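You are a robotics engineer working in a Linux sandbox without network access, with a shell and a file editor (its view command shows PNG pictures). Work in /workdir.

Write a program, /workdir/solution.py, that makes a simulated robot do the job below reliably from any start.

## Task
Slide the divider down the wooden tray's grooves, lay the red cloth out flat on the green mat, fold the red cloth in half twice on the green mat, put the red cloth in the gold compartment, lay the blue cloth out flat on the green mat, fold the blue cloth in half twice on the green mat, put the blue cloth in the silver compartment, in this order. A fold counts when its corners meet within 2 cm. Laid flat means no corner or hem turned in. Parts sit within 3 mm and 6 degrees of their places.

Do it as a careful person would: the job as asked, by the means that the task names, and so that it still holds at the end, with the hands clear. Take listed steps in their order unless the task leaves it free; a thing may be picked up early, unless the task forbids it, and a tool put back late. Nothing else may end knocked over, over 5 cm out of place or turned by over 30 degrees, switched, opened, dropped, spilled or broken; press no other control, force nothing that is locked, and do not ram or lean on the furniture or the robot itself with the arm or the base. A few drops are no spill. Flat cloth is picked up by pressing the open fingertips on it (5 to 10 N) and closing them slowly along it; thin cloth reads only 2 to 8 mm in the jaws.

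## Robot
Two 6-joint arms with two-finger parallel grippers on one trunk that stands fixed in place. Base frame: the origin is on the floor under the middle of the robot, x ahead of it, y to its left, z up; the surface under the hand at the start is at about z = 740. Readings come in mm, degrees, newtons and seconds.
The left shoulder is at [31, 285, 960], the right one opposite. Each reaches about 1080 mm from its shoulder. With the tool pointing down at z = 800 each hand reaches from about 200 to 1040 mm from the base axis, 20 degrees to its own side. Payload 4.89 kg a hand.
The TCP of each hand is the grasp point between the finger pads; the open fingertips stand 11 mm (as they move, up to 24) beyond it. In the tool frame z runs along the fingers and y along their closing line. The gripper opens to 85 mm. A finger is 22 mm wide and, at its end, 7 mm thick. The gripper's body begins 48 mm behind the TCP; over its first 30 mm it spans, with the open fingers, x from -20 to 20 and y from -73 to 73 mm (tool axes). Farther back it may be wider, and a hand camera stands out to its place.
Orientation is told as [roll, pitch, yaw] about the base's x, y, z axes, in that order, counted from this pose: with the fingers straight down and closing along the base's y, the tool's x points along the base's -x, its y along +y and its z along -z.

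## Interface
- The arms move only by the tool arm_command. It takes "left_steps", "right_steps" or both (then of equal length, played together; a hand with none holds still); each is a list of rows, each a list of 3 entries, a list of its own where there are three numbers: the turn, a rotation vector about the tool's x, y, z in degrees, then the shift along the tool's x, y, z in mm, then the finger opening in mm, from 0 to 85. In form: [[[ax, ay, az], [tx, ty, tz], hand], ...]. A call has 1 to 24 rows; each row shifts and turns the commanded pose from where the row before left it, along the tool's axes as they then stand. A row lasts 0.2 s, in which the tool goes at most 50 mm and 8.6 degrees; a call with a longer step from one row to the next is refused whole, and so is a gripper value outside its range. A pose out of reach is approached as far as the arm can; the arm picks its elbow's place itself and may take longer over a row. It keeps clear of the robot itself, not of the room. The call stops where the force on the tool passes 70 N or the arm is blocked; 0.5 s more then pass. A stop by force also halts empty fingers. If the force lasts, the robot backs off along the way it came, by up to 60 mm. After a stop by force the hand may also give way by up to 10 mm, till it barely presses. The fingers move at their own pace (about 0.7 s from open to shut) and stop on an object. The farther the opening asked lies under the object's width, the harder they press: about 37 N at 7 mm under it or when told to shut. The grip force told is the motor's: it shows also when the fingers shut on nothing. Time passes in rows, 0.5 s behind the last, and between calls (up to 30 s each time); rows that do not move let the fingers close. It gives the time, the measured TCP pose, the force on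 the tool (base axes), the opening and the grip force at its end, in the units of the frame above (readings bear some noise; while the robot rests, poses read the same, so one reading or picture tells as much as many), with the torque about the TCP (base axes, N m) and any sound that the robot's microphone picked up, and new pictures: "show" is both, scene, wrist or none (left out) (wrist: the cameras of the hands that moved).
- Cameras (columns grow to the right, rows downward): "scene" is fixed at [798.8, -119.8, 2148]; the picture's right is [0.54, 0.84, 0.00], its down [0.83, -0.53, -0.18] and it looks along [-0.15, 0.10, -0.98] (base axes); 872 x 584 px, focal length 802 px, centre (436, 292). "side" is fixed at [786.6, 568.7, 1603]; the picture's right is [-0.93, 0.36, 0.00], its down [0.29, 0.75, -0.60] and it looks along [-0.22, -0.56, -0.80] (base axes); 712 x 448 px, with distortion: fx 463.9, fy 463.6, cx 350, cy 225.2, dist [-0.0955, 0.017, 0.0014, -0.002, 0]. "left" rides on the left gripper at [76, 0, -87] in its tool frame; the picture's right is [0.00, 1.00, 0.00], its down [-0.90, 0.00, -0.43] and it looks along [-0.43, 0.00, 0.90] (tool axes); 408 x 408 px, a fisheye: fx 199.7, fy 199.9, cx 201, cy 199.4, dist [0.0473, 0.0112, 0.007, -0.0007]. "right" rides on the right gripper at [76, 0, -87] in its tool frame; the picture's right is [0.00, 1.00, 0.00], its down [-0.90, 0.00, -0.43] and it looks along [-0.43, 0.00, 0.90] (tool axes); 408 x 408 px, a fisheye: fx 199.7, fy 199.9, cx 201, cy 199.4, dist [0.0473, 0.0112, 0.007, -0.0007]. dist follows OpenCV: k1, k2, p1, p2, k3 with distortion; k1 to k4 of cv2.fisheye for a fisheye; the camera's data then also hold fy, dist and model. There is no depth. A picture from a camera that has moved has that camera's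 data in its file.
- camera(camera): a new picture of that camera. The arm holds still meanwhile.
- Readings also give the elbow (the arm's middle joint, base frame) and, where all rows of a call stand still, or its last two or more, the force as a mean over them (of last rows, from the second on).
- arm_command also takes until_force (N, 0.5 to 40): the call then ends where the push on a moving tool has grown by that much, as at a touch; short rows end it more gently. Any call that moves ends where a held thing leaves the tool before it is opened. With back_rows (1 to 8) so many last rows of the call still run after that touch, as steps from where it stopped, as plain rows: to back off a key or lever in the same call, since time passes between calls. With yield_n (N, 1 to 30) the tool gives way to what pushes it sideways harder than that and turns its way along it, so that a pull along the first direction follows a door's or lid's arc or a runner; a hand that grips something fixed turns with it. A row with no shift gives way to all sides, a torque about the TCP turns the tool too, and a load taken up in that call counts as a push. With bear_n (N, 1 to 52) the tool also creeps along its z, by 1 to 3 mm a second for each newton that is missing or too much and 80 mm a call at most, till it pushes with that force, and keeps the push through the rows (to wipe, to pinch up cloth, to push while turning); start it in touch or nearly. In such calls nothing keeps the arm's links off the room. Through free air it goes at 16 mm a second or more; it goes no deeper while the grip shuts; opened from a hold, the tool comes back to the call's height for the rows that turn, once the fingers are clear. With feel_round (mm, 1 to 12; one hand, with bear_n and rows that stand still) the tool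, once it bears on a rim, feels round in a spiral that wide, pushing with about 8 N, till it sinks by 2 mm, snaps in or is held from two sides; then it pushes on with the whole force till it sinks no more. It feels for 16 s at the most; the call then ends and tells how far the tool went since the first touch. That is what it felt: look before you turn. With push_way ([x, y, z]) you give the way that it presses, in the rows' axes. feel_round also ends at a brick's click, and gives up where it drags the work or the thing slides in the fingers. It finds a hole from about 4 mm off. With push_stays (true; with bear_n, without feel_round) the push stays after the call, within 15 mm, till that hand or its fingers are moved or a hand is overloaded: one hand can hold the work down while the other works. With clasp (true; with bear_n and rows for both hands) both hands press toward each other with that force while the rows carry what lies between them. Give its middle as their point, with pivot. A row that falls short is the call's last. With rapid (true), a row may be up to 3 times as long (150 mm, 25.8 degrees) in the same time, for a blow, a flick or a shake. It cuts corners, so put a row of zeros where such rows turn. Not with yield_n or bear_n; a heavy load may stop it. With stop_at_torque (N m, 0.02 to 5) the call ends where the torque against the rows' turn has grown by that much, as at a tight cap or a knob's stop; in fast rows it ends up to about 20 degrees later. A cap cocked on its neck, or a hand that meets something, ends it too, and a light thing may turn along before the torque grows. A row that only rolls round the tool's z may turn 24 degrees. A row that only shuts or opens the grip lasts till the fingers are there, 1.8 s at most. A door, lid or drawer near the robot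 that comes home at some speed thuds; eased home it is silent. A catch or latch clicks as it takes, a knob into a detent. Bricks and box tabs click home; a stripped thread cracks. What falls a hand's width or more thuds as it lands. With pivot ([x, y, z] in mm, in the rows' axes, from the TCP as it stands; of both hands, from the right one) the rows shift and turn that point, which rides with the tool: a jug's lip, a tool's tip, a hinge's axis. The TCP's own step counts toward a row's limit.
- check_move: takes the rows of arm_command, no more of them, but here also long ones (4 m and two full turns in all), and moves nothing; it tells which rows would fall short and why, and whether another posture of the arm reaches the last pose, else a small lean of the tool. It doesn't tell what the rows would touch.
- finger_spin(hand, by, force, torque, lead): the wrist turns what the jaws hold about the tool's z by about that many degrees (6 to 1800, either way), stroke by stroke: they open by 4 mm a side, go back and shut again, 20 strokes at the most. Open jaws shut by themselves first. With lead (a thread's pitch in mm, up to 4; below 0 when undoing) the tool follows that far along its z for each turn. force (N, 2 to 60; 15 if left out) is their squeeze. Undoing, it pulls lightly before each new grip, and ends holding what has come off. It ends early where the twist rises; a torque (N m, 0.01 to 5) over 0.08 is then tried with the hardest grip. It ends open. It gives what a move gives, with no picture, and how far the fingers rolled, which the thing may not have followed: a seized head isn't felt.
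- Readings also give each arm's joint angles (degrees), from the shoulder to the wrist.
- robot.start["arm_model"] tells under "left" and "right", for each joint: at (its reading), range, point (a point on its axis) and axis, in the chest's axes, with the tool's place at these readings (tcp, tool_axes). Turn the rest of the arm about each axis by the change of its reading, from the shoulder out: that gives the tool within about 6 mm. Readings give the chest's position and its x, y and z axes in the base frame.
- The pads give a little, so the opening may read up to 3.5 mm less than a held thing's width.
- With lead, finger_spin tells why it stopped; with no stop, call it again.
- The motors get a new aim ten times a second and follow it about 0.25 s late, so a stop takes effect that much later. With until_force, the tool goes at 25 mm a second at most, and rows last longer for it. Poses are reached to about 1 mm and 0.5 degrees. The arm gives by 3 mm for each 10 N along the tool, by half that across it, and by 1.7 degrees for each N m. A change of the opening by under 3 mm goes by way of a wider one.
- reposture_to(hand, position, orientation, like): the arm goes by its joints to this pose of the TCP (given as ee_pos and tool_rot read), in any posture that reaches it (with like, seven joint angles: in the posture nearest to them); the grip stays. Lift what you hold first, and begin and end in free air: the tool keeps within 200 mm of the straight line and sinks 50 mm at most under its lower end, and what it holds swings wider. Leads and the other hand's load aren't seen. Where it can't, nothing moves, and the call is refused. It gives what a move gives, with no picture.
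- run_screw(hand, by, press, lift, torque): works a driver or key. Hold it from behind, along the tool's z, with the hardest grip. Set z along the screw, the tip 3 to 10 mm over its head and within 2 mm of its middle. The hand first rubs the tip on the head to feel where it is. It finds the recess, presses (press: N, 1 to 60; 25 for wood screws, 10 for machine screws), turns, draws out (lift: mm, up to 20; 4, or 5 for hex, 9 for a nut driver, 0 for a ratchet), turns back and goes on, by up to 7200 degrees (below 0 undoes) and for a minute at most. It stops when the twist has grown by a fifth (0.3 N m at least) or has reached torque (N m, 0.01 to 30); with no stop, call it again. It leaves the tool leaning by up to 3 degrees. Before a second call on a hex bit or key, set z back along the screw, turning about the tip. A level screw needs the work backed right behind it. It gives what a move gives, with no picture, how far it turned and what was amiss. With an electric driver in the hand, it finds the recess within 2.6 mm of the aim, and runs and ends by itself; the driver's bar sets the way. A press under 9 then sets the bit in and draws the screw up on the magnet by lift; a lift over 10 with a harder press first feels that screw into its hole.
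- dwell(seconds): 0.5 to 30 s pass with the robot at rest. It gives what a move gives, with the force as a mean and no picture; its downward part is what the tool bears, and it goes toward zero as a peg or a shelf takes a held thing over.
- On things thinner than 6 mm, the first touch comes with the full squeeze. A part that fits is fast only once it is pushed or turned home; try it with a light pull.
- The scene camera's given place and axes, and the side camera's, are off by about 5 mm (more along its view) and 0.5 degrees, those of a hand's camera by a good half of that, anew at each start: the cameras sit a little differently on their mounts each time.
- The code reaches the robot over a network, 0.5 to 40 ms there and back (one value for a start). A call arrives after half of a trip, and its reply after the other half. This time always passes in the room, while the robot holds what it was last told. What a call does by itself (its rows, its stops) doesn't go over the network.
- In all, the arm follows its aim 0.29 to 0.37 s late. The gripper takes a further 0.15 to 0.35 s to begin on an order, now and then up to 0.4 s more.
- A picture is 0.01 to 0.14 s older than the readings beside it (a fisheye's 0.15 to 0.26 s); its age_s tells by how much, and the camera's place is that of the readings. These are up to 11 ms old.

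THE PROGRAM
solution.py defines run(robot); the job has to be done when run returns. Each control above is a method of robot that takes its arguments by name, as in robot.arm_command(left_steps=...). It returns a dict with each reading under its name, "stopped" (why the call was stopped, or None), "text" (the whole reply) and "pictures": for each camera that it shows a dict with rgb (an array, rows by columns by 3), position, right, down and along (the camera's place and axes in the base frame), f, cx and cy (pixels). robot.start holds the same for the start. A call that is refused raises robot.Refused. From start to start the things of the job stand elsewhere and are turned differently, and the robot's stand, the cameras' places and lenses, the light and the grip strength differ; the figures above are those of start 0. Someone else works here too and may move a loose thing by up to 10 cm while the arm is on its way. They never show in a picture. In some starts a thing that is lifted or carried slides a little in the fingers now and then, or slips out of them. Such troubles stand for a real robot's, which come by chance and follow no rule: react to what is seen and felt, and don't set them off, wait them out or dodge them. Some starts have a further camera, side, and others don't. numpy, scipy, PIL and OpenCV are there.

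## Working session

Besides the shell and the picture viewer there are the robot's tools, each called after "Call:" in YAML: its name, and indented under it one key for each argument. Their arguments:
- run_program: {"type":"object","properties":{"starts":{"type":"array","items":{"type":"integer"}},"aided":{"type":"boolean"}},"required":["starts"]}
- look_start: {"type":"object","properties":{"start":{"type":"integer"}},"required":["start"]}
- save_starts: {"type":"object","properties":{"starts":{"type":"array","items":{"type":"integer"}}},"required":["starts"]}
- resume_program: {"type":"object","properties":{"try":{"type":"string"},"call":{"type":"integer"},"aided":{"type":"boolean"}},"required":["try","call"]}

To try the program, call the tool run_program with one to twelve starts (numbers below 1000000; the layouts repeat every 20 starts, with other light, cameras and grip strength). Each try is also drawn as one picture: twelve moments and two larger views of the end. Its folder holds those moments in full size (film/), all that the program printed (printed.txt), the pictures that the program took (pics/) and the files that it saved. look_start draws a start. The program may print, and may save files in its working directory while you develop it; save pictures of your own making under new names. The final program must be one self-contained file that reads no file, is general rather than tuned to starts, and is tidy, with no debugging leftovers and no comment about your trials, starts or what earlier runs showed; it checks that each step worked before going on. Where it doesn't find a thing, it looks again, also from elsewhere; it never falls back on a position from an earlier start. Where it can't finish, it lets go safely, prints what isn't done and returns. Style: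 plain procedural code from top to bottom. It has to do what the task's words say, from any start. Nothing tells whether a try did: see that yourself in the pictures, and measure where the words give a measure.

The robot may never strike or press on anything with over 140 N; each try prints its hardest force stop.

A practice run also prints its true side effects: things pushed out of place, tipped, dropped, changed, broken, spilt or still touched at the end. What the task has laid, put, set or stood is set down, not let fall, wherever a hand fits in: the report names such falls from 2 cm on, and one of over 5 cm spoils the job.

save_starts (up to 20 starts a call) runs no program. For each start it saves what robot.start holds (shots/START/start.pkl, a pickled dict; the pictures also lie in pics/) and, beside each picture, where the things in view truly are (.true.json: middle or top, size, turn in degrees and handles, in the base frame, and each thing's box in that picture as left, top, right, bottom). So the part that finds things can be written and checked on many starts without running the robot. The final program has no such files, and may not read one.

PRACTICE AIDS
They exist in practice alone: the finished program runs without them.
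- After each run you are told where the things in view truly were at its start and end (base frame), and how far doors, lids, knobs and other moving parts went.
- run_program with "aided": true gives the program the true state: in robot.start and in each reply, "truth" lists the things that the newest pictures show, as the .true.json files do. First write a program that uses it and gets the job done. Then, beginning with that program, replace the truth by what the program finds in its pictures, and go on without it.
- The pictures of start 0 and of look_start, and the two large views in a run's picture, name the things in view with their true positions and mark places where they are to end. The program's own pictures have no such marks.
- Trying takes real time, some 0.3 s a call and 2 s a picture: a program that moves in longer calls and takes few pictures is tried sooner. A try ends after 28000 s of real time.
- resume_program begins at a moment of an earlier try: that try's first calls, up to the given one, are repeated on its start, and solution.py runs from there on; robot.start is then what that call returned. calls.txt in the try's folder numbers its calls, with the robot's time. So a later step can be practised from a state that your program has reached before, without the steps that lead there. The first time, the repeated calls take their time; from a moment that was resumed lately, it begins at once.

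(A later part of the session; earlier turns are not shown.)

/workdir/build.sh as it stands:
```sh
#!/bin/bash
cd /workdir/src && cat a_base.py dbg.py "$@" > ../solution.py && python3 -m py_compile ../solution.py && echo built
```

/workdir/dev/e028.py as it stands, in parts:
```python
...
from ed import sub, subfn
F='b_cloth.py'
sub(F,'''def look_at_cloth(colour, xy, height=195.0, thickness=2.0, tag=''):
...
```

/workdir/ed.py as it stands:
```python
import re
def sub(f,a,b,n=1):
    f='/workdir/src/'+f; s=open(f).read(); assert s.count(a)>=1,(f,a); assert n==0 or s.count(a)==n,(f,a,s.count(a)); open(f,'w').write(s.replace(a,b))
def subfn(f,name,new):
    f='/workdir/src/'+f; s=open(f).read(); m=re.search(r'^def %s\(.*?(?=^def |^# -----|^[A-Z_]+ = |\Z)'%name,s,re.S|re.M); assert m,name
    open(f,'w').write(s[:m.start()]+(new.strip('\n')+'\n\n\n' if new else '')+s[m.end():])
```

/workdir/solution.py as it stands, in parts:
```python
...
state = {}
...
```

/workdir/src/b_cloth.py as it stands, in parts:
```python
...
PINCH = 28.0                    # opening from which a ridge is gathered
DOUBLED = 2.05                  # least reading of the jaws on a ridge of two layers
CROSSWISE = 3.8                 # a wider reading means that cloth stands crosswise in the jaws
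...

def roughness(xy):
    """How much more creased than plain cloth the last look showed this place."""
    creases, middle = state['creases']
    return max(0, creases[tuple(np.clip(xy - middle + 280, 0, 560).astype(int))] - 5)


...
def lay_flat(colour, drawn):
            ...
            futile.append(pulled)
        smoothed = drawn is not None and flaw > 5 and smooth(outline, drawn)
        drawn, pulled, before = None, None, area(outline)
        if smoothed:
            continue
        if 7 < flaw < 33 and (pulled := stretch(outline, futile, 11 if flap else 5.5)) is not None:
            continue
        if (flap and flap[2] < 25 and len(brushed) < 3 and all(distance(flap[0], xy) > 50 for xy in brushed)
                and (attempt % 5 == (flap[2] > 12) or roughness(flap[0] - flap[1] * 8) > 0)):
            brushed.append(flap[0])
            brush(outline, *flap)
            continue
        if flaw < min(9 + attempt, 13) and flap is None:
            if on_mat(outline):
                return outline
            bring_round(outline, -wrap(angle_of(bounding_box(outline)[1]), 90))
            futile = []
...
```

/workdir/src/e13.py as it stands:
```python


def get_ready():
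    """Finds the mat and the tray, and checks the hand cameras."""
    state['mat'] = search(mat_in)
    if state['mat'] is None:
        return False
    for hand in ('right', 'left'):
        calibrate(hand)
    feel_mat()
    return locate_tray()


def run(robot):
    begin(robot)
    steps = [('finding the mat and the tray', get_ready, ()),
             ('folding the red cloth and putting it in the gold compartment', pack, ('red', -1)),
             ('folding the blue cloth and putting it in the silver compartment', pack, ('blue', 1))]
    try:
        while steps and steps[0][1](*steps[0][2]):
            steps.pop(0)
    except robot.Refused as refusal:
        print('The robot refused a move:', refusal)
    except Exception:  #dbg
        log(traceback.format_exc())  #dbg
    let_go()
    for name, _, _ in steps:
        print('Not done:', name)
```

```bash
cd /workdir; python3 - <<'E'
from ed import sub, subfn
f='b_cloth.py'
subfn(f,'roughness','''def roughness(xy, plain=5.0):
    """How much more creased than plain cloth the last look showed this place."""
    creases, middle = state['creases']
    return max(0, creases[tuple(np.clip(xy - middle + 280, 0, 560).astype(int))] - plain)
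''')
sub(f,"roughness(flap[0] - flap[1] * 8) > 0","roughness(flap[0] - flap[1] * 8, 1.85) > 0")
E
./build.sh c_tray.py b_cloth.py e13.py; cp solution.py dev/e029.py; cp src/b_cloth.py src/b_cloth_029.py; R=runs/028_start4; python3 mock.py 1 $R/v15.pkl $R/v17.pkl $R/v18.pkl $R/v19.pkl $R/v18.pkl $R/v19.pkl $R/v18.pkl $R/v19.pkl  | grep -v -E ' move |MEASURES|MOMENT|UNEVEN|DENT' | sed -n 10,50p; sed -i 's/^DOUBLED = 2.05/DOUBLED = 2.55/' solution.py;  R=runs/027_start33; python3 mock.py 1 $R/v06.pkl $R/v07.pkl $R/v07.pkl | grep -A22 'VARIANT kind' | head -24 | cut -c1-200; cp dev/e029.py solution.py
```

```text
built
  19.2 LABELS [5.2, 4.2]
  22.1 LOOK 1 it0 area 61717.8 box [258.9, 252.5] mid [625.1, 36.7] top 800.0
  22.1 FLAW 21.8 0.957
  22.1 HEM [[727.3, 177.0], [771.0, -70.4], [-0.985, -0.174]]
  29.3 PINCH [2.4, 2.4] [40, 40]
  32.0 VARIANT jolt False
  44.2 LOOK 2 it1 area 58181.9 box [260.2, 240.4] mid [667.4, 9.6] top 800.0
  44.2 FLAW 29.5 0.902
  44.2 SMOOTH 75
  56.0 LOOK 3 it2 area 61637.8 box [255.8, 255.6] mid [599.1, 8.0] top 800.0
  56.0 FLAW 22.7 0.955
  56.0 BRUSH left [485.8, 112.9] [-0.861, 0.508] 15.3 [710.6, -89.5]
  71.4 LOOK 4 it3 area 61908.5 box [258.7, 255.6] mid [600.4, 8.9] top 800.0
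  71.4 FLAW 24.4 0.96
  71.4 HEM [[710.9, 139.7], [738.3, -108.8], [-0.994, -0.109]]
  78.6 PINCH [2.4, 2.4] [40, 40]
  81.1 VARIANT jolt False
  93.3 LOOK 5 it4 area 61637.8 box [255.8, 255.6] mid [599.1, 8.0] top 800.0
  93.3 FLAW 22.7 0.955
  93.3 HEM [[713.9, 139.8], [734.0, -109.6], [-0.997, -0.08]]
 100.5 PINCH [2.4, 2.4] [40, 40]
 103.0 VARIANT jolt False
 115.2 LOOK 6 it5 area 61908.5 box [258.7, 255.6] mid [600.4, 8.9] top 800.0
 115.2 FLAW 24.4 0.96
 115.2 HEM [[710.9, 139.7], [738.3, -108.8], [-0.994, -0.109]]
 122.4 PINCH [2.4, 2.4] [40, 40]
 124.9 VARIANT jolt True
 138.4 LOOK 7 it6 area 61637.8 box [255.8, 255.6] mid [599.1, 8.0] top 800.0
 138.4 FLAW 22.7 0.955
 138.4 HEM None
 138.4 SHAKE [706.7, -89.5] 0
 145.3 PINCH [2.4] [40]
 160.9 LOOK 8 it7 area 61908.5 box [258.7, 255.6] mid [600.4, 8.9] top 800.0
 160.9 FLAW 24.4 0.96
 160.9 HEM [[710.9, 139.7], [738.3, -108.8], [-0.994, -0.109]]
 168.1 PINCH [2.4, 2.4] [40, 40]
 170.6 VARIANT jolt False
 182.8 LOOK 9 it8 area 61908.5 box [258.7, 255.6] mid [600.4, 8.9] top 800.0
 182.8 FLAW 24.4 0.96
 182.8 BRUSH left [486.4, 114.4] [-0.862, 0.508] 14.3 [717.1, -89.7]
 198.0 LOOK 10 it9 area 61908.5 box [258.7, 255.6] mid [600.4, 8.9] top 800.0
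  43.8 VARIANT kind [80.0, 38]
  48.9 MOMENT [[[0, 0, 0], [0, 0, 7]], [[0, 0, 0], [0, 0, 7]]]
  51.2 PINCH [2.4, 2.4] [40, 40]
  65.1 LOOK 3 after area 32203.7 box [264.2, 131.5] mid [636.1, 33.8] top 800.0
  65.1 MEASURES 125.5 256.2 stray [2.0, 3.1, 1.5, 1.9] blunt [1.0, 1.8, 1.1, 0.3] askew 5.1 sides [253.1, 128.3, 259.3, 122.7]
  65.1 VARIANT kind [78.5, 35]
  70.2 MOMENT [[[0, 0, 0], [0, 0, 7]], [[0, 0, 0], [0, 0, 7]]]
  72.3 PINCH [2.4, 2.4] [40, 40]
  86.2 LOOK 4 after area 32203.7 box [264.2, 131.5] mid [636.1, 33.8] top 800.0
  86.2 MEASURES 125.5 256.2 stray [2.0, 3.1, 1.5, 1.9] blunt [1.0, 1.8, 1.1, 0.3] askew 5.1 sides [253.1, 128.3, 259.3, 122.7]
  86.2 VARIANT kind [77.0, 41]
  91.3 MOMENT [[[0, 0, 0], [0, 0, 7]], [[0, 0, 0], [0, 0, 7]]]
  93.6 PINCH [2.4, 2.4] [40, 40]
 107.5 LOOK 5 after area 32203.7 box [264.2, 131.5] mid [636.1, 33.8] top 800.0
 107.5 MEASURES 125.5 256.2 stray [2.0, 3.1, 1.5, 1.9] blunt [1.0, 1.8, 1.1, 0.3] askew 5.1 sides [253.1, 128.3, 259.3, 122.7]
 107.5 VARIANT kind [75.5, 38]
 112.6 MOMENT [[[0, 0, 0], [0, 0, 7]], [[0, 0, 0], [0, 0, 7]]]
 114.9 PINCH [2.4, 2.4] [40, 40]
 128.8 LOOK 6 after area 32203.7 box [264.2, 131.5] mid [636.1, 33.8] top 800.0
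 128.8 MEASURES 125.5 256.2 stray [2.0, 3.1, 1.5, 1.9] blunt [1.0, 1.8, 1.1, 0.3] askew 5.1 sides [253.1, 128.3, 259.3, 122.7]
 128.8 VARIANT kind [74.0, 35]
 133.9 MOMENT [[[0, 0, 0], [0, 0, 7]], [[0, 0, 0], [0, 0, 7]]]
 136.0 PINCH [2.4, 2.4] [40, 40]
 149.9 LOOK 7 after area 32203.7 box [264.2, 131.5] mid [636.1, 33.8] top 800.0
```

Call:
run_program:
  starts: [12,13,14,15,16,17,18,19,20,21,22,23]
  aided: true

```text
start 12: the program ran to its end; ended at 645 s after 325 calls; force stops 0; side effects: none; picture: runs/029_start12/film.png
truly, at the start (base frame, mm): dark divider middle [817.0, 48.0, 767.0], turned -89.0 degrees; red cloth middle [553.0, -291.0, 758.0]; green mat top [614.0, 15.0, 741.0], turned -90.0 degrees; gold compartment top [527.0, 330.0, 745.0], turned -90.0 degrees; blue cloth middle [728.0, -291.0, 757.0]; silver compartment top [701.0, 330.0, 745.0], turned -90.0 degrees; scrap tray middle [649.0, -510.0, 751.0], turned -90.0 degrees; knurled filter nut middle [639.0, -660.0, 847.0], turned -90.0 degrees; filter cover middle [639.0, -660.0, 802.0], turned -90.0 degrees; clogged cartridge middle [534.0, -560.0, 763.0], turned -90.0 degrees; wooden cloth tray middle [614.0, 330.0, 760.0], turned -90.0 degrees; filter leaflet middle [948.0, -660.0, 873.0], turned -90.0 degrees; slotted block middle [817.0, 48.0, 747.0], turned -89.0 degrees
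truly, at the end (base frame, mm): dark divider middle [815.0, 47.0, 767.0], turned -90.0 degrees; red cloth middle [604.0, 36.0, 744.0]; green mat top [614.0, 15.0, 741.0], turned -90.0 degrees; gold compartment top [527.0, 330.0, 745.0], turned -90.0 degrees; blue cloth middle [728.0, -291.0, 757.0]; silver compartment top [701.0, 330.0, 745.0], turned -90.0 degrees; purple case middle [589.0, 495.0, 753.0], turned -97.0 degrees; clogged cartridge middle [534.0, -560.0, 763.0], turned -90.0 degrees; wooden cloth tray middle [614.0, 330.0, 760.0], turned -90.0 degrees; scrap tray middle [649.0, -510.0, 751.0], turned -90.0 degrees; white case middle [679.0, 490.0, 753.0], turned -85.0 degrees; mailer right front ear middle [506.0, 580.0, 741.0], turned to 0.0 degrees (shut 90.0, open 0.0); knurled filter nut middle [639.0, -660.0, 847.0], turned -90.0 degrees; mailer right side middle [582.0, 580.0, 741.0], turned to 0.0 degrees (shut 90.0, open 0.0); filter cover middle [639.0, -660.0, 802.0], turned -90.0 degrees; mailer right back ear middle [657.0, 580.0, 741.0], turned to 0.0 degrees (shut 90.0, open 0.0)
truly, parts that move: mailer right front ear turns from 90 (shut) to 0 (open) degrees: 0 at the start, 0 to 0 on the way, 0 at the end; mailer right side turns from 90 (shut) to 0 (open) degrees: 0 at the start, 0 to 0 on the way, 0 at the end; mailer right back ear turns from 90 (shut) to 0 (open) degrees: 0 at the start, 0 to 0 on the way, 0 at the end; mailer right lid wing turns from 90 (shut) to 0 (open) degrees: 0 at the start, 0 to 0 on the way, 0 at the end; mailer front wall turns from 90 (shut) to 0 (open) degrees: -0 at the start, -0 to -0 on the way, -0 at the end; mailer wall top turns from 90 (shut) to 0 (open) degrees: -0 at the start, -0 to -0 on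 the way, -0 at the end; mailer inner wall turns from 90 (shut) to 0 (open) degrees: -0 at the start, -0 to -0 on the way, -0 at the end; mailer back wall turns from 90 (shut) to 0 (open) degrees: -0 at the start, -0 to -0 on the way, -0 at the end
Not done: folding the red cloth and putting it in the gold compartment
Not done: folding the blue cloth and putting it in the silver compartment

start 13: the program ran to its end; ended at 662 s after 306 calls; force stops 0; side effects: none; picture: runs/029_start13/film.png
truly, at the start (base frame, mm): dark divider middle [841.0, 27.0, 767.0], turned -107.0 degrees; red cloth middle [553.0, -291.0, 758.0]; green mat top [614.0, 15.0, 741.0], turned -90.0 degrees; gold compartment top [527.0, 330.0, 745.0], turned -90.0 degrees; blue cloth middle [729.0, -291.0, 757.0]; silver compartment top [701.0, 330.0, 745.0], turned -90.0 degrees; wooden cloth tray middle [614.0, 330.0, 760.0], turned -90.0 degrees; scrap tray middle [649.0, -510.0, 751.0], turned -90.0 degrees; clogged cartridge middle [534.0, -560.0, 763.0], turned -90.0 degrees; knurled filter nut middle [639.0, -660.0, 847.0], turned -90.0 degrees; filter cover middle [639.0, -660.0, 802.0], turned -90.0 degrees; slotted block middle [841.0, 27.0, 747.0], turned -107.0 degrees; purple case middle [589.0, 495.0, 753.0], turned -97.0 degrees; white case middle [679.0, 490.0, 753.0], turned -85.0 degrees
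truly, at the end (base frame, mm): dark divider middle [841.0, 27.0, 767.0], turned -107.0 degrees; red cloth middle [593.0, -1.0, 743.0]; green mat top [614.0, 15.0, 741.0], turned -90.0 degrees; gold compartment top [527.0, 330.0, 745.0], turned -90.0 degrees; blue cloth middle [729.0, -291.0, 757.0]; silver compartment top [701.0, 330.0, 745.0], turned -90.0 degrees; purple case middle [589.0, 495.0, 753.0], turned -97.0 degrees; clogged cartridge middle [534.0, -560.0, 763.0], turned -90.0 degrees; wooden cloth tray middle [614.0, 330.0, 760.0], turned -90.0 degrees; scrap tray middle [649.0, -510.0, 751.0], turned -90.0 degrees; white case middle [679.0, 490.0, 753.0], turned -85.0 degrees; mailer right front ear middle [506.0, 580.0, 741.0], turned to 0.0 degrees (shut 90.0, open 0.0); knurled filter nut middle [639.0, -660.0, 847.0], turned -90.0 degrees; mailer right side middle [582.0, 580.0, 741.0], turned to 0.0 degrees (shut 90.0, open 0.0); filter cover middle [639.0, -660.0, 802.0], turned -90.0 degrees; mailer right back ear middle [657.0, 580.0, 741.0], turned to 0.0 degrees (shut 90.0, open 0.0)
truly, parts that move: mailer right front ear turns from 90 (shut) to 0 (open) degrees: 0 at the start, 0 to 0 on the way, 0 at the end; mailer right side turns from 90 (shut) to 0 (open) degrees: 0 at the start, 0 to 0 on the way, 0 at the end; mailer right back ear turns from 90 (shut) to 0 (open) degrees: 0 at the start, 0 to 0 on the way, 0 at the end; mailer right lid wing turns from 90 (shut) to 0 (open) degrees: 0 at the start, 0 to 0 on the way, 0 at the end; mailer front wall turns from 90 (shut) to 0 (open) degrees: -0 at the start, -0 to -0 on the way, -0 at the end; mailer wall top turns from 90 (shut) to 0 (open) degrees: -0 at the start, -0 to -0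 on the way, -0 at the end; mailer inner wall turns from 90 (shut) to 0 (open) degrees: -0 at the start, -0 to -0 on the way, -0 at the end
Not done: folding the red cloth and putting it in the gold compartment
Not done: folding the blue cloth and putting it in the silver compartment

start 14: the program ran to its end; ended at 662 s after 315 calls; force stops 0; side effects: none; picture: runs/029_start14/film.png
truly, at the start (base frame, mm): dark divider middle [829.0, 81.0, 767.0], turned -96.0 degrees; red cloth middle [553.0, -291.0, 758.0]; green mat top [614.0, 15.0, 741.0], turned -90.0 degrees; gold compartment top [527.0, 330.0, 745.0], turned -90.0 degrees; blue cloth middle [729.0, -291.0, 757.0]; silver compartment top [701.0, 330.0, 745.0], turned -90.0 degrees; mailer right front ear middle [506.0, 580.0, 741.0], turned to 0.0 degrees (shut 90.0, open 0.0); mailer inner wall middle [463.0, 695.0, 741.0], turned to -0.0 degrees (shut 90.0, open 0.0); mailer wall top middle [485.0, 695.0, 741.0], turned to -0.0 degrees (shut 90.0, open 0.0); mailer front wall middle [507.0, 695.0, 741.0], turned to -0.0 degrees (shut 90.0, open 0.0); scrap tray middle [649.0, -510.0, 751.0], turned -90.0 degrees; mailer right side middle [582.0, 580.0, 741.0], turned to 0.0 degrees (shut 90.0, open 0.0); clogged cartridge middle [534.0, -560.0, 763.0], turned -90.0 degrees; purple case middle [589.0, 495.0, 753.0], turned -97.0 degrees; mailer middle [582.0, 695.0, 741.0], turned -90.0 degrees; knurled filter nut middle [639.0, -660.0, 847.0], turned -90.0 degrees
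truly, at the end (base frame, mm): dark divider middle [829.0, 81.0, 767.0], turned -96.0 degrees; red cloth middle [673.0, 22.0, 744.0]; green mat top [614.0, 15.0, 741.0], turned -90.0 degrees; gold compartment top [527.0, 330.0, 745.0], turned -90.0 degrees; blue cloth middle [729.0, -291.0, 757.0]; silver compartment top [701.0, 330.0, 745.0], turned -90.0 degrees; purple case middle [589.0, 495.0, 753.0], turned -97.0 degrees; clogged cartridge middle [534.0, -560.0, 763.0], turned -90.0 degrees; wooden cloth tray middle [614.0, 330.0, 760.0], turned -90.0 degrees; scrap tray middle [649.0, -510.0, 751.0], turned -90.0 degrees; white case middle [679.0, 490.0, 753.0], turned -85.0 degrees; mailer right front ear middle [506.0, 580.0, 741.0], turned to 0.0 degrees (shut 90.0, open 0.0); knurled filter nut middle [639.0, -660.0, 847.0], turned -90.0 degrees; mailer right side middle [582.0, 580.0, 741.0], turned to 0.0 degrees (shut 90.0, open 0.0); filter cover middle [639.0, -660.0, 802.0], turned -90.0 degrees; mailer right back ear middle [657.0, 580.0, 741.0], turned to 0.0 degrees (shut 90.0, open 0.0)
truly, parts that move: mailer right front ear turns from 90 (shut) to 0 (open) degrees: 0 at the start, 0 to 0 on the way, 0 at the end; mailer inner wall turns from 90 (shut) to 0 (open) degrees: -0 at the start, -0 to -0 on the way, -0 at the end; mailer wall top turns from 90 (shut) to 0 (open) degrees: -0 at the start, -0 to -0 on the way, -0 at the end; mailer front wall turns from 90 (shut) to 0 (open) degrees: -0 at the start, -0 to -0 on the way, -0 at the end; mailer right side turns from 90 (shut) to 0 (open) degrees: 0 at the start, 0 to 0 on the way, 0 at the end; mailer right back ear turns from 90 (shut) to 0 (open) degrees: 0 at the start, 0 to 0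 on the way, 0 at the end; mailer right lid wing turns from 90 (shut) to 0 (open) degrees: 0 at the start, 0 to 0 on the way, 0 at the end
Not done: folding the red cloth and putting it in the gold compartment
Not done: folding the blue cloth and putting it in the silver compartment

start 15: the program ran to its end; ended at 650 s after 319 calls; force stops 0; side effects: none; picture: runs/029_start15/film.png
truly, at the start (base frame, mm): dark divider middle [865.0, 153.0, 767.0], turned -61.0 degrees; red cloth middle [553.0, -291.0, 758.0]; green mat top [614.0, 15.0, 741.0], turned -90.0 degrees; gold compartment top [527.0, 330.0, 745.0], turned -90.0 degrees; blue cloth middle [728.0, -291.0, 757.0]; silver compartment top [701.0, 330.0, 745.0], turned -90.0 degrees; wooden cloth tray middle [614.0, 330.0, 760.0], turned -90.0 degrees; scrap tray middle [649.0, -510.0, 751.0], turned -90.0 degrees; clogged cartridge middle [534.0, -560.0, 763.0], turned -90.0 degrees; knurled filter nut middle [639.0, -660.0, 847.0], turned -90.0 degrees
truly, at the end (base frame, mm): dark divider middle [865.0, 153.0, 767.0], turned -61.0 degrees; red cloth middle [535.0, 336.0, 750.0]; green mat top [614.0, 15.0, 741.0], turned -90.0 degrees; gold compartment top [527.0, 330.0, 745.0], turned -90.0 degrees; blue cloth middle [580.0, 22.0, 743.0]; silver compartment top [701.0, 330.0, 745.0], turned -90.0 degrees; purple case middle [589.0, 495.0, 753.0], turned -97.0 degrees; clogged cartridge middle [534.0, -560.0, 763.0], turned -90.0 degrees; wooden cloth tray middle [614.0, 330.0, 760.0], turned -90.0 degrees; white case middle [679.0, 490.0, 753.0], turned -85.0 degrees; scrap tray middle [649.0, -510.0, 751.0], turned -90.0 degrees; mailer right front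 ear middle [506.0, 580.0, 741.0], turned to 0.0 degrees (shut 90.0, open 0.0); mailer right side middle [582.0, 580.0, 741.0], turned to 0.0 degrees (shut 90.0, open 0.0); knurled filter nut middle [639.0, -660.0, 847.0], turned -90.0 degrees; filter cover middle [639.0, -660.0, 802.0], turned -90.0 degrees; mailer right back ear middle [657.0, 580.0, 741.0], turned to 0.0 degrees (shut 90.0, open 0.0)
truly, parts that move: mailer right front ear turns from 90 (shut) to 0 (open) degrees: 0 at the start, 0 to 0 on the way, 0 at the end; mailer right side turns from 90 (shut) to 0 (open) degrees: 0 at the start, 0 to 0 on the way, 0 at the end; mailer right back ear turns from 90 (shut) to 0 (open) degrees: 0 at the start, 0 to 0 on the way, 0 at the end; mailer right lid wing turns from 90 (shut) to 0 (open) degrees: 0 at the start, 0 to 0 on the way, 0 at the end; mailer front wall turns from 90 (shut) to 0 (open) degrees: -0 at the start, -0 to -0 on the way, -0 at the end; mailer wall top turns from 90 (shut) to 0 (open) degrees: -0 at the start, -0 to -0 on the way, -0 at the end; mailer inner wall turns from 90 (shut) to 0 (open) degrees: -0 at the start, -0 to -0 on the way, -0 at the end; mailer back wall turns from 90 (shut) to 0 (open) degrees: -0 at the start, -0 to -0 on the way, -0 at the end
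Not done: folding the blue cloth and putting it in the silver compartment

start 16: the program ran to its end; ended at 690 s after 329 calls; force stops 0; side effects: none; picture: runs/029_start16/film.png
truly, at the start (base frame, mm): dark divider middle [857.0, 48.0, 767.0], turned -110.0 degrees; red cloth middle [553.0, -291.0, 758.0]; green mat top [614.0, 15.0, 741.0], turned -90.0 degrees; gold compartment top [527.0, 330.0, 745.0], turned -90.0 degrees; blue cloth middle [729.0, -291.0, 757.0]; silver compartment top [701.0, 330.0, 745.0], turned -90.0 degrees; wooden cloth tray middle [614.0, 330.0, 760.0], turned -90.0 degrees; slotted block middle [857.0, 48.0, 747.0], turned -110.0 degrees; white case middle [679.0, 490.0, 753.0], turned -85.0 degrees; purple case middle [589.0, 495.0, 753.0], turned -97.0 degrees; clogged cartridge middle [534.0, -560.0, 763.0], turned -90.0 degrees; scrap tray middle [649.0, -510.0, 751.0], turned -90.0 degrees; knurled filter nut middle [639.0, -660.0, 847.0], turned -90.0 degrees; filter cover middle [639.0, -660.0, 802.0], turned -90.0 degrees
truly, at the end (base frame, mm): dark divider middle [857.0, 48.0, 767.0], turned -110.0 degrees; red cloth middle [643.0, 50.0, 748.0]; green mat top [614.0, 15.0, 741.0], turned -90.0 degrees; gold compartment top [527.0, 330.0, 745.0], turned -90.0 degrees; blue cloth middle [729.0, -291.0, 757.0]; silver compartment top [701.0, 330.0, 745.0], turned -90.0 degrees; purple case middle [589.0, 495.0, 753.0], turned -97.0 degrees; clogged cartridge middle [534.0, -560.0, 763.0], turned -90.0 degrees; wooden cloth tray middle [614.0, 330.0, 760.0], turned -90.0 degrees; scrap tray middle [649.0, -510.0, 751.0], turned -90.0 degrees; white case middle [679.0, 490.0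, 753.0], turned -85.0 degrees; mailer right front ear middle [506.0, 580.0, 741.0], turned to 0.0 degrees (shut 90.0, open 0.0); knurled filter nut middle [639.0, -660.0, 847.0], turned -90.0 degrees; mailer right side middle [582.0, 580.0, 741.0], turned to 0.0 degrees (shut 90.0, open 0.0); filter cover middle [639.0, -660.0, 802.0], turned -90.0 degrees; mailer right back ear middle [657.0, 580.0, 741.0], turned to 0.0 degrees (shut 90.0, open 0.0)
truly, parts that move: mailer right front ear turns from 90 (shut) to 0 (open) degrees: 0 at the start, 0 to 0 on the way, 0 at the end; mailer right side turns from 90 (shut) to 0 (open) degrees: 0 at the start, 0 to 0 on the way, 0 at the end; mailer right back ear turns from 90 (shut) to 0 (open) degrees: 0 at the start, 0 to 0 on the way, 0 at the end; mailer right lid wing turns from 90 (shut) to 0 (open) degrees: 0 at the start, 0 to 0 on the way, 0 at the end; mailer front wall turns from 90 (shut) to 0 (open) degrees: -0 at the start, -0 to -0 on the way, -0 at the end; mailer wall top turns from 90 (shut) to 0 (open) degrees: -0 at the start, -0 to -0 on the way, -0 at the end; mailer inner wall turns from 90 (shut) to 0 (open) degrees: -0 at the start, -0 to -0 on the way, -0 at the end; mailer back wall turns from 90 (shut) to 0 (open) degrees: -0 at the start, -0 to -0 on the way, -0 at the end
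Not done: folding the red cloth and putting it in the gold compartment
Not done: folding the blue cloth and putting it in the silver compartment

start 17: the program ran to its end; ended at 650 s after 316 calls; force stops 0; side effects: none; picture: runs/029_start17/film.png
truly, at the start (base frame, mm): dark divider middle [872.0, 108.0, 767.0], turned -70.0 degrees; red cloth middle [553.0, -291.0, 758.0]; green mat top [614.0, 15.0, 741.0], turned -90.0 degrees; gold compartment top [527.0, 330.0, 745.0], turned -90.0 degrees; blue cloth middle [729.0, -291.0, 757.0]; silver compartment top [701.0, 330.0, 745.0], turned -90.0 degrees; scrap tray middle [649.0, -510.0, 751.0], turned -90.0 degrees; wooden cloth tray middle [614.0, 330.0, 760.0], turned -90.0 degrees; knurled filter nut middle [639.0, -660.0, 847.0], turned -90.0 degrees; clogged cartridge middle [534.0, -560.0, 763.0], turned -90.0 degrees; filter cover middle [639.0, -660.0, 802.0], turned -90.0 degrees; slotted block middle [872.0, 108.0, 747.0], turned -70.0 degrees; white case middle [679.0, 490.0, 753.0], turned -85.0 degrees; purple case middle [589.0, 495.0, 753.0], turned -97.0 degrees
truly, at the end (base frame, mm): dark divider middle [872.0, 108.0, 767.0], turned -70.0 degrees; red cloth middle [656.0, -12.0, 751.0]; green mat top [614.0, 15.0, 741.0], turned -90.0 degrees; gold compartment top [527.0, 330.0, 745.0], turned -90.0 degrees; blue cloth middle [729.0, -291.0, 757.0]; silver compartment top [701.0, 330.0, 745.0], turned -90.0 degrees; purple case middle [589.0, 495.0, 753.0], turned -97.0 degrees; clogged cartridge middle [534.0, -560.0, 763.0], turned -90.0 degrees; wooden cloth tray middle [614.0, 330.0, 760.0], turned -90.0 degrees; scrap tray middle [649.0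, -510.0, 751.0], turned -90.0 degrees; white case middle [679.0, 490.0, 753.0], turned -85.0 degrees; mailer right front ear middle [506.0, 580.0, 741.0], turned to 0.0 degrees (shut 90.0, open 0.0); knurled filter nut middle [639.0, -660.0, 847.0], turned -90.0 degrees; mailer right side middle [582.0, 580.0, 741.0], turned to 0.0 degrees (shut 90.0, open 0.0); filter cover middle [639.0, -660.0, 802.0], turned -90.0 degrees; mailer right back ear middle [657.0, 580.0, 741.0], turned to 0.0 degrees (shut 90.0, open 0.0)
truly, parts that move: mailer right front ear turns from 90 (shut) to 0 (open) degrees: 0 at the start, 0 to 0 on the way, 0 at the end; mailer right side turns from 90 (shut) to 0 (open) degrees: 0 at the start, 0 to 0 on the way, 0 at the end; mailer right back ear turns from 90 (shut) to 0 (open) degrees: 0 at the start, 0 to 0 on the way, 0 at the end; mailer right lid wing turns from 90 (shut) to 0 (open) degrees: 0 at the start, 0 to 0 on the way, 0 at the end; mailer front wall turns from 90 (shut) to 0 (open) degrees: -0 at the start, -0 to -0 on the way, -0 at the end; mailer wall top turns from 90 (shut) to 0 (open) degrees: -0 at the start, -0 to -0 on the way, -0 at the end; mailer inner wall turns from 90 (shut) to 0 (open) degrees: -0 at the start, -0 to -0 on the way, -0 at the end
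Not done: folding the red cloth and putting it in the gold compartment
Not done: folding the blue cloth and putting it in the silver compartment

start 18: the program ran to its end; ended at 646 s after 301 calls; force stops 0; side effects: none; picture: runs/029_start18/film.png
truly, at the start (base frame, mm): dark divider middle [828.0, 149.0, 767.0], turned -101.0 degrees; red cloth middle [553.0, -291.0, 758.0]; green mat top [614.0, 15.0, 741.0], turned -90.0 degrees; gold compartment top [527.0, 330.0, 745.0], turned -90.0 degrees; blue cloth middle [728.0, -291.0, 757.0]; silver compartment top [701.0, 330.0, 745.0], turned -90.0 degrees; wooden cloth tray middle [614.0, 330.0, 760.0], turned -90.0 degrees; scrap tray middle [649.0, -510.0, 751.0], turned -90.0 degrees; purple case middle [589.0, 495.0, 753.0], turned -97.0 degrees; clogged cartridge middle [534.0, -560.0, 763.0], turned -90.0 degrees; white case middle [679.0, 490.0, 753.0], turned -85.0 degrees; slotted block middle [828.0, 149.0, 747.0], turned -101.0 degrees; knurled filter nut middle [639.0, -660.0, 847.0], turned -90.0 degrees
truly, at the end (base frame, mm): dark divider middle [824.0, 151.0, 767.0], turned -107.0 degrees; red cloth middle [654.0, 31.0, 754.0]; green mat top [614.0, 15.0, 741.0], turned -90.0 degrees; gold compartment top [527.0, 330.0, 745.0], turned -90.0 degrees; blue cloth middle [728.0, -291.0, 757.0]; silver compartment top [701.0, 330.0, 745.0], turned -90.0 degrees; purple case middle [589.0, 495.0, 753.0], turned -97.0 degrees; clogged cartridge middle [534.0, -560.0, 763.0], turned -90.0 degrees; wooden cloth tray middle [614.0, 330.0, 760.0], turned -90.0 degrees; scrap tray middle [649.0, -510.0, 751.0], turned -90.0 degrees; white case middle [679.0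, 490.0, 753.0], turned -85.0 degrees; mailer right front ear middle [506.0, 580.0, 741.0], turned to 0.0 degrees (shut 90.0, open 0.0); knurled filter nut middle [639.0, -660.0, 847.0], turned -90.0 degrees; mailer right side middle [582.0, 580.0, 741.0], turned to 0.0 degrees (shut 90.0, open 0.0); filter cover middle [639.0, -660.0, 802.0], turned -90.0 degrees; mailer right back ear middle [657.0, 580.0, 741.0], turned to 0.0 degrees (shut 90.0, open 0.0)
truly, parts that move: mailer right front ear turns from 90 (shut) to 0 (open) degrees: 0 at the start, 0 to 0 on the way, 0 at the end; mailer right side turns from 90 (shut) to 0 (open) degrees: 0 at the start, 0 to 0 on the way, 0 at the end; mailer right back ear turns from 90 (shut) to 0 (open) degrees: 0 at the start, 0 to 0 on the way, 0 at the end; mailer right lid wing turns from 90 (shut) to 0 (open) degrees: 0 at the start, 0 to 0 on the way, 0 at the end; mailer front wall turns from 90 (shut) to 0 (open) degrees: -0 at the start, -0 to -0 on the way, -0 at the end; mailer wall top turns from 90 (shut) to 0 (open) degrees: -0 at the start, -0 to -0 on the way, -0 at the end; mailer inner wall turns from 90 (shut) to 0 (open) degrees: -0 at the start, -0 to -0 on the way, -0 at the end
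Not done: folding the red cloth and putting it in the gold compartment
Not done: folding the blue cloth and putting it in the silver compartment

start 19: the program ran to its end; ended at 649 s after 307 calls; force stops 0; side effects: none; picture: runs/029_start19/film.png
truly, at the start (base frame, mm): dark divider middle [844.0, 153.0, 767.0], turned -109.0 degrees; red cloth middle [553.0, -291.0, 758.0]; green mat top [614.0, 15.0, 741.0], turned -90.0 degrees; gold compartment top [527.0, 330.0, 745.0], turned -90.0 degrees; blue cloth middle [729.0, -291.0, 757.0]; silver compartment top [701.0, 330.0, 745.0], turned -90.0 degrees; wooden cloth tray middle [614.0, 330.0, 760.0], turned -90.0 degrees; scrap tray middle [649.0, -510.0, 751.0], turned -90.0 degrees; slotted block middle [844.0, 153.0, 747.0], turned -109.0 degrees; clogged cartridge middle [534.0, -560.0, 763.0], turned -90.0 degrees; knurled filter nut middle [639.0, -660.0, 847.0], turned -90.0 degrees; filter cover middle [639.0, -660.0, 802.0], turned -90.0 degrees; purple case middle [589.0, 495.0, 753.0], turned -97.0 degrees; white case middle [679.0, 490.0, 753.0], turned -85.0 degrees
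truly, at the end (base frame, mm): dark divider middle [834.0, 154.0, 767.0], turned -118.0 degrees; red cloth middle [520.0, 336.0, 750.0]; green mat top [614.0, 15.0, 741.0], turned -90.0 degrees; gold compartment top [527.0, 330.0, 745.0], turned -90.0 degrees; blue cloth middle [634.0, 26.0, 744.0]; silver compartment top [701.0, 330.0, 745.0], turned -90.0 degrees; purple case middle [589.0, 495.0, 753.0], turned -97.0 degrees; clogged cartridge middle [534.0, -560.0, 763.0], turned -90.0 degrees; wooden cloth tray middle [614.0, 330.0, 760.0], turned -90.0 degrees; scrap tray middle [649.0, -510.0, 751.0], turned -90.0 degrees; white case middle [679.0, 490.0, 753.0], turned -85.0 degrees; mailer right front ear middle [506.0, 580.0, 741.0], turned to 0.0 degrees (shut 90.0, open 0.0); knurled filter nut middle [639.0, -660.0, 847.0], turned -90.0 degrees; mailer right side middle [582.0, 580.0, 741.0], turned to 0.0 degrees (shut 90.0, open 0.0); filter cover middle [639.0, -660.0, 802.0], turned -90.0 degrees; mailer right back ear middle [657.0, 580.0, 741.0], turned to 0.0 degrees (shut 90.0, open 0.0)
truly, parts that move: mailer right front ear turns from 90 (shut) to 0 (open) degrees: 0 at the start, 0 to 0 on the way, 0 at the end; mailer right side turns from 90 (shut) to 0 (open) degrees: 0 at the start, 0 to 0 on the way, 0 at the end; mailer right back ear turns from 90 (shut) to 0 (open) degrees: 0 at the start, 0 to 0 on the way, 0 at the end; mailer right lid wing turns from 90 (shut) to 0 (open) degrees: 0 at the start, 0 to 0 on the way, 0 at the end; mailer front wall turns from 90 (shut) to 0 (open) degrees: -0 at the start, -0 to -0 on the way, -0 at the end; mailer wall top turns from 90 (shut) to 0 (open) degrees: -0 at the start, -0 to -0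 on the way, -0 at the end; mailer inner wall turns from 90 (shut) to 0 (open) degrees: -0 at the start, -0 to -0 on the way, -0 at the end; mailer back wall turns from 90 (shut) to 0 (open) degrees: -0 at the start, -0 to -0 on the way, -0 at the end
Not done: folding the blue cloth and putting it in the silver compartment

start 20: the program ran to its end; ended at 687 s after 324 calls; force stops 0; side effects: none; picture: runs/029_start20/film.png
truly, at the start (base frame, mm): dark divider middle [853.0, 51.0, 767.0], turned -119.0 degrees; red cloth middle [553.0, -291.0, 758.0]; green mat top [614.0, 15.0, 741.0], turned -90.0 degrees; gold compartment top [527.0, 330.0, 745.0], turned -90.0 degrees; blue cloth middle [728.0, -291.0, 757.0]; silver compartment top [701.0, 330.0, 745.0], turned -90.0 degrees; knurled filter nut middle [639.0, -660.0, 847.0], turned -90.0 degrees; scrap tray middle [649.0, -510.0, 751.0], turned -90.0 degrees; filter cover middle [639.0, -660.0, 802.0], turned -90.0 degrees; wooden cloth tray middle [614.0, 330.0, 760.0], turned -90.0 degrees; clogged cartridge middle [534.0, -560.0, 763.0], turned -90.0 degrees; white case middle [679.0, 490.0, 753.0], turned -85.0 degrees; purple case middle [589.0, 495.0, 753.0], turned -97.0 degrees; slotted block middle [853.0, 51.0, 747.0], turned -119.0 degrees; filter leaflet middle [948.0, -660.0, 873.0], turned -90.0 degrees
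truly, at the end (base frame, mm): dark divider middle [850.0, 52.0, 767.0], turned -119.0 degrees; red cloth middle [602.0, -58.0, 754.0]; green mat top [614.0, 15.0, 741.0], turned -90.0 degrees; gold compartment top [527.0, 330.0, 745.0], turned -90.0 degrees; blue cloth middle [728.0, -291.0, 757.0]; silver compartment top [701.0, 330.0, 745.0], turned -90.0 degrees; purple case middle [589.0, 495.0, 753.0], turned -97.0 degrees; clogged cartridge middle [534.0, -560.0, 763.0], turned -90.0 degrees; wooden cloth tray middle [614.0, 330.0, 760.0], turned -90.0 degrees; scrap tray middle [649.0, -510.0, 751.0], turned -90.0 degrees; white case middle [679.0, 490.0, 753.0], turned -85.0 degrees; mailer right front ear middle [506.0, 580.0, 741.0], turned to 0.0 degrees (shut 90.0, open 0.0); knurled filter nut middle [639.0, -660.0, 847.0], turned -90.0 degrees; mailer right side middle [582.0, 580.0, 741.0], turned to 0.0 degrees (shut 90.0, open 0.0); filter cover middle [639.0, -660.0, 802.0], turned -90.0 degrees; mailer right back ear middle [657.0, 580.0, 741.0], turned to 0.0 degrees (shut 90.0, open 0.0)
truly, parts that move: mailer right front ear turns from 90 (shut) to 0 (open) degrees: 0 at the start, 0 to 0 on the way, 0 at the end; mailer right side turns from 90 (shut) to 0 (open) degrees: 0 at the start, 0 to 0 on the way, 0 at the end; mailer right back ear turns from 90 (shut) to 0 (open) degrees: 0 at the start, 0 to 0 on the way, 0 at the end; mailer right lid wing turns from 90 (shut) to 0 (open) degrees: 0 at the start, 0 to 0 on the way, 0 at the end; mailer front wall turns from 90 (shut) to 0 (open) degrees: -0 at the start, -0 to -0 on the way, -0 at the end; mailer wall top turns from 90 (shut) to 0 (open) degrees: -0 at the start, -0 to -0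 on the way, -0 at the end; mailer inner wall turns from 90 (shut) to 0 (open) degrees: -0 at the start, -0 to -0 on the way, -0 at the end
Not done: folding the red cloth and putting it in the gold compartment
Not done: folding the blue cloth and putting it in the silver compartment

start 21: the program ran to its end; ended at 645 s after 313 calls; force stops 0; side effects: none; picture: runs/029_start21/film.png
truly, at the start (base frame, mm): dark divider middle [840.0, 78.0, 767.0], turned -72.0 degrees; red cloth middle [553.0, -291.0, 758.0]; green mat top [614.0, 15.0, 741.0], turned -90.0 degrees; gold compartment top [527.0, 330.0, 745.0], turned -90.0 degrees; blue cloth middle [728.0, -291.0, 757.0]; silver compartment top [701.0, 330.0, 745.0], turned -90.0 degrees; wooden cloth tray middle [614.0, 330.0, 760.0], turned -90.0 degrees; slotted block middle [840.0, 78.0, 747.0], turned -72.0 degrees; white case middle [679.0, 490.0, 753.0], turned -85.0 degrees; clogged cartridge middle [534.0, -560.0, 763.0], turned -90.0 degrees; purple case middle [589.0, 495.0, 753.0], turned -97.0 degrees; scrap tray middle [649.0, -510.0, 751.0], turned -90.0 degrees; knurled filter nut middle [639.0, -660.0, 847.0], turned -90.0 degrees; mailer right back ear middle [657.0, 580.0, 741.0], turned to 0.0 degrees (shut 90.0, open 0.0); filter cover middle [639.0, -660.0, 802.0], turned -90.0 degrees; mailer right lid wing middle [730.0, 590.0, 741.0], turned to 0.0 degrees (shut 90.0, open 0.0)
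truly, at the end (base frame, mm): dark divider middle [840.0, 78.0, 767.0], turned -72.0 degrees; red cloth middle [668.0, 13.0, 745.0]; green mat top [614.0, 15.0, 741.0], turned -90.0 degrees; gold compartment top [527.0, 330.0, 745.0], turned -90.0 degrees; blue cloth middle [728.0, -291.0, 757.0]; silver compartment top [701.0, 330.0, 745.0], turned -90.0 degrees; purple case middle [589.0, 495.0, 753.0], turned -97.0 degrees; clogged cartridge middle [534.0, -560.0, 763.0], turned -90.0 degrees; wooden cloth tray middle [614.0, 330.0, 760.0], turned -90.0 degrees; scrap tray middle [649.0, -510.0, 751.0], turned -90.0 degrees; white case middle [679.0, 490.0, 753.0], turned -85.0 degrees; mailer right front ear middle [506.0, 580.0, 741.0], turned to 0.0 degrees (shut 90.0, open 0.0); knurled filter nut middle [639.0, -660.0, 847.0], turned -90.0 degrees; mailer right side middle [582.0, 580.0, 741.0], turned to 0.0 degrees (shut 90.0, open 0.0); filter cover middle [639.0, -660.0, 802.0], turned -90.0 degrees; mailer right back ear middle [657.0, 580.0, 741.0], turned to 0.0 degrees (shut 90.0, open 0.0)
truly, parts that move: mailer right back ear turns from 90 (shut) to 0 (open) degrees: 0 at the start, 0 to 0 on the way, 0 at the end; mailer right lid wing turns from 90 (shut) to 0 (open) degrees: 0 at the start, 0 to 0 on the way, 0 at the end; mailer right front ear turns from 90 (shut) to 0 (open) degrees: 0 at the start, 0 to 0 on the way, 0 at the end; mailer right side turns from 90 (shut) to 0 (open) degrees: 0 at the start, 0 to 0 on the way, 0 at the end; mailer front wall turns from 90 (shut) to 0 (open) degrees: -0 at the start, -0 to -0 on the way, -0 at the end; mailer wall top turns from 90 (shut) to 0 (open) degrees: -0 at the start, -0 to -0 on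 the way, -0 at the end; mailer inner wall turns from 90 (shut) to 0 (open) degrees: -0 at the start, -0 to -0 on the way, -0 at the end; mailer back wall turns from 90 (shut) to 0 (open) degrees: -0 at the start, -0 to -0 on the way, -0 at the end
Not done: folding the red cloth and putting it in the gold compartment
Not done: folding the blue cloth and putting it in the silver compartment

start 22: the program ran to its end; ended at 818 s after 376 calls; force stops 0; side effects: none; picture: runs/029_start22/film.png
truly, at the start (base frame, mm): dark divider middle [830.0, 72.0, 767.0], turned -85.0 degrees; red cloth middle [553.0, -291.0, 758.0]; green mat top [614.0, 15.0, 741.0], turned -90.0 degrees; gold compartment top [527.0, 330.0, 745.0], turned -90.0 degrees; blue cloth middle [729.0, -291.0, 757.0]; silver compartment top [701.0, 330.0, 745.0], turned -90.0 degrees; wooden cloth tray middle [614.0, 330.0, 760.0], turned -90.0 degrees; scrap tray middle [649.0, -510.0, 751.0], turned -90.0 degrees; clogged cartridge middle [534.0, -560.0, 763.0], turned -90.0 degrees; slotted block middle [830.0, 72.0, 747.0], turned -85.0 degrees; knurled filter nut middle [639.0, -660.0, 847.0], turned -90.0 degrees; filter cover middle [639.0, -660.0, 802.0], turned -90.0 degrees; purple case middle [589.0, 495.0, 753.0], turned -97.0 degrees; white case middle [679.0, 490.0, 753.0], turned -85.0 degrees
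truly, at the end (base frame, mm): dark divider middle [828.0, 71.0, 767.0], turned -85.0 degrees; red cloth middle [629.0, 47.0, 752.0]; green mat top [614.0, 15.0, 741.0], turned -90.0 degrees; gold compartment top [527.0, 330.0, 745.0], turned -90.0 degrees; blue cloth middle [729.0, -291.0, 757.0]; silver compartment top [701.0, 330.0, 745.0], turned -90.0 degrees; purple case middle [589.0, 495.0, 753.0], turned -97.0 degrees; clogged cartridge middle [534.0, -560.0, 763.0], turned -90.0 degrees; wooden cloth tray middle [614.0, 330.0, 760.0], turned -90.0 degrees; scrap tray middle [649.0, -510.0, 751.0], turned -90.0 degrees; white case middle [679.0, 490.0, 753.0], turned -85.0 degrees; mailer right front ear middle [506.0, 580.0, 741.0], turned to 0.0 degrees (shut 90.0, open 0.0); knurled filter nut middle [639.0, -660.0, 847.0], turned -90.0 degrees; mailer right side middle [582.0, 580.0, 741.0], turned to 0.0 degrees (shut 90.0, open 0.0); filter cover middle [639.0, -660.0, 802.0], turned -90.0 degrees; mailer right back ear middle [657.0, 580.0, 741.0], turned to 0.0 degrees (shut 90.0, open 0.0)
truly, parts that move: mailer right front ear turns from 90 (shut) to 0 (open) degrees: 0 at the start, 0 to 0 on the way, 0 at the end; mailer right side turns from 90 (shut) to 0 (open) degrees: 0 at the start, 0 to 0 on the way, 0 at the end; mailer right back ear turns from 90 (shut) to 0 (open) degrees: 0 at the start, 0 to 0 on the way, 0 at the end; mailer right lid wing turns from 90 (shut) to 0 (open) degrees: 0 at the start, 0 to 0 on the way, 0 at the end; mailer front wall turns from 90 (shut) to 0 (open) degrees: -0 at the start, -0 to -0 on the way, -0 at the end; mailer wall top turns from 90 (shut) to 0 (open) degrees: -0 at the start, -0 to -0 on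 the way, -0 at the end; mailer inner wall turns from 90 (shut) to 0 (open) degrees: -0 at the start, -0 to -0 on the way, -0 at the end
Not done: folding the red cloth and putting it in the gold compartment
Not done: folding the blue cloth and putting it in the silver compartment

start 23: the program ran to its end; ended at 663 s after 310 calls; force stops 0; side effects: none; picture: runs/029_start23/film.png
truly, at the start (base frame, mm): dark divider middle [841.0, 114.0, 767.0], turned -69.0 degrees; red cloth middle [553.0, -291.0, 758.0]; green mat top [614.0, 15.0, 741.0], turned -90.0 degrees; gold compartment top [527.0, 330.0, 745.0], turned -90.0 degrees; blue cloth middle [728.0, -291.0, 757.0]; silver compartment top [701.0, 330.0, 745.0], turned -90.0 degrees; wooden cloth tray middle [614.0, 330.0, 760.0], turned -90.0 degrees; purple case middle [589.0, 495.0, 753.0], turned -97.0 degrees; slotted block middle [841.0, 114.0, 747.0], turned -69.0 degrees; white case middle [679.0, 490.0, 753.0], turned -85.0 degrees; clogged cartridge middle [534.0, -560.0, 763.0], turned -90.0 degrees; scrap tray middle [649.0, -510.0, 751.0], turned -90.0 degrees
truly, at the end (base frame, mm): dark divider middle [818.0, 115.0, 767.0], turned -95.0 degrees; red cloth middle [530.0, 337.0, 751.0]; green mat top [614.0, 15.0, 741.0], turned -90.0 degrees; gold compartment top [527.0, 330.0, 745.0], turned -90.0 degrees; blue cloth middle [635.0, 6.0, 752.0]; silver compartment top [701.0, 330.0, 745.0], turned -90.0 degrees; purple case middle [589.0, 495.0, 753.0], turned -97.0 degrees; clogged cartridge middle [534.0, -560.0, 763.0], turned -90.0 degrees; wooden cloth tray middle [614.0, 330.0, 760.0], turned -90.0 degrees; scrap tray middle [649.0,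 -510.0, 751.0], turned -90.0 degrees; white case middle [679.0, 490.0, 753.0], turned -85.0 degrees; mailer right front ear middle [506.0, 580.0, 741.0], turned to 0.0 degrees (shut 90.0, open 0.0); knurled filter nut middle [639.0, -660.0, 847.0], turned -90.0 degrees; mailer right side middle [582.0, 580.0, 741.0], turned to 0.0 degrees (shut 90.0, open 0.0); filter cover middle [639.0, -660.0, 802.0], turned -90.0 degrees; mailer right back ear middle [657.0, 580.0, 741.0], turned to 0.0 degrees (shut 90.0, open 0.0)
truly, parts that move: mailer right front ear turns from 90 (shut) to 0 (open) degrees: 0 at the start, 0 to 0 on the way, 0 at the end; mailer right side turns from 90 (shut) to 0 (open) degrees: 0 at the start, 0 to 0 on the way, 0 at the end; mailer right back ear turns from 90 (shut) to 0 (open) degrees: 0 at the start, 0 to 0 on the way, 0 at the end; mailer right lid wing turns from 90 (shut) to 0 (open) degrees: 0 at the start, 0 to 0 on the way, 0 at the end; mailer front wall turns from 90 (shut) to 0 (open) degrees: -0 at the start, -0 to -0 on the way, -0 at the end; mailer wall top turns from 90 (shut) to 0 (open) degrees: -0 at the start, -0 to -0 on the way, -0 at the end; mailer inner wall turns from 90 (shut) to 0 (open) degrees: -0 at the start, -0 to -0 on the way, -0 at the end; mailer back wall turns from 90 (shut) to 0 (open) degrees: -0 at the start, -0 to -0 on the way, -0 at the end
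Not done: folding the blue cloth and putting it in the silver compartment
```

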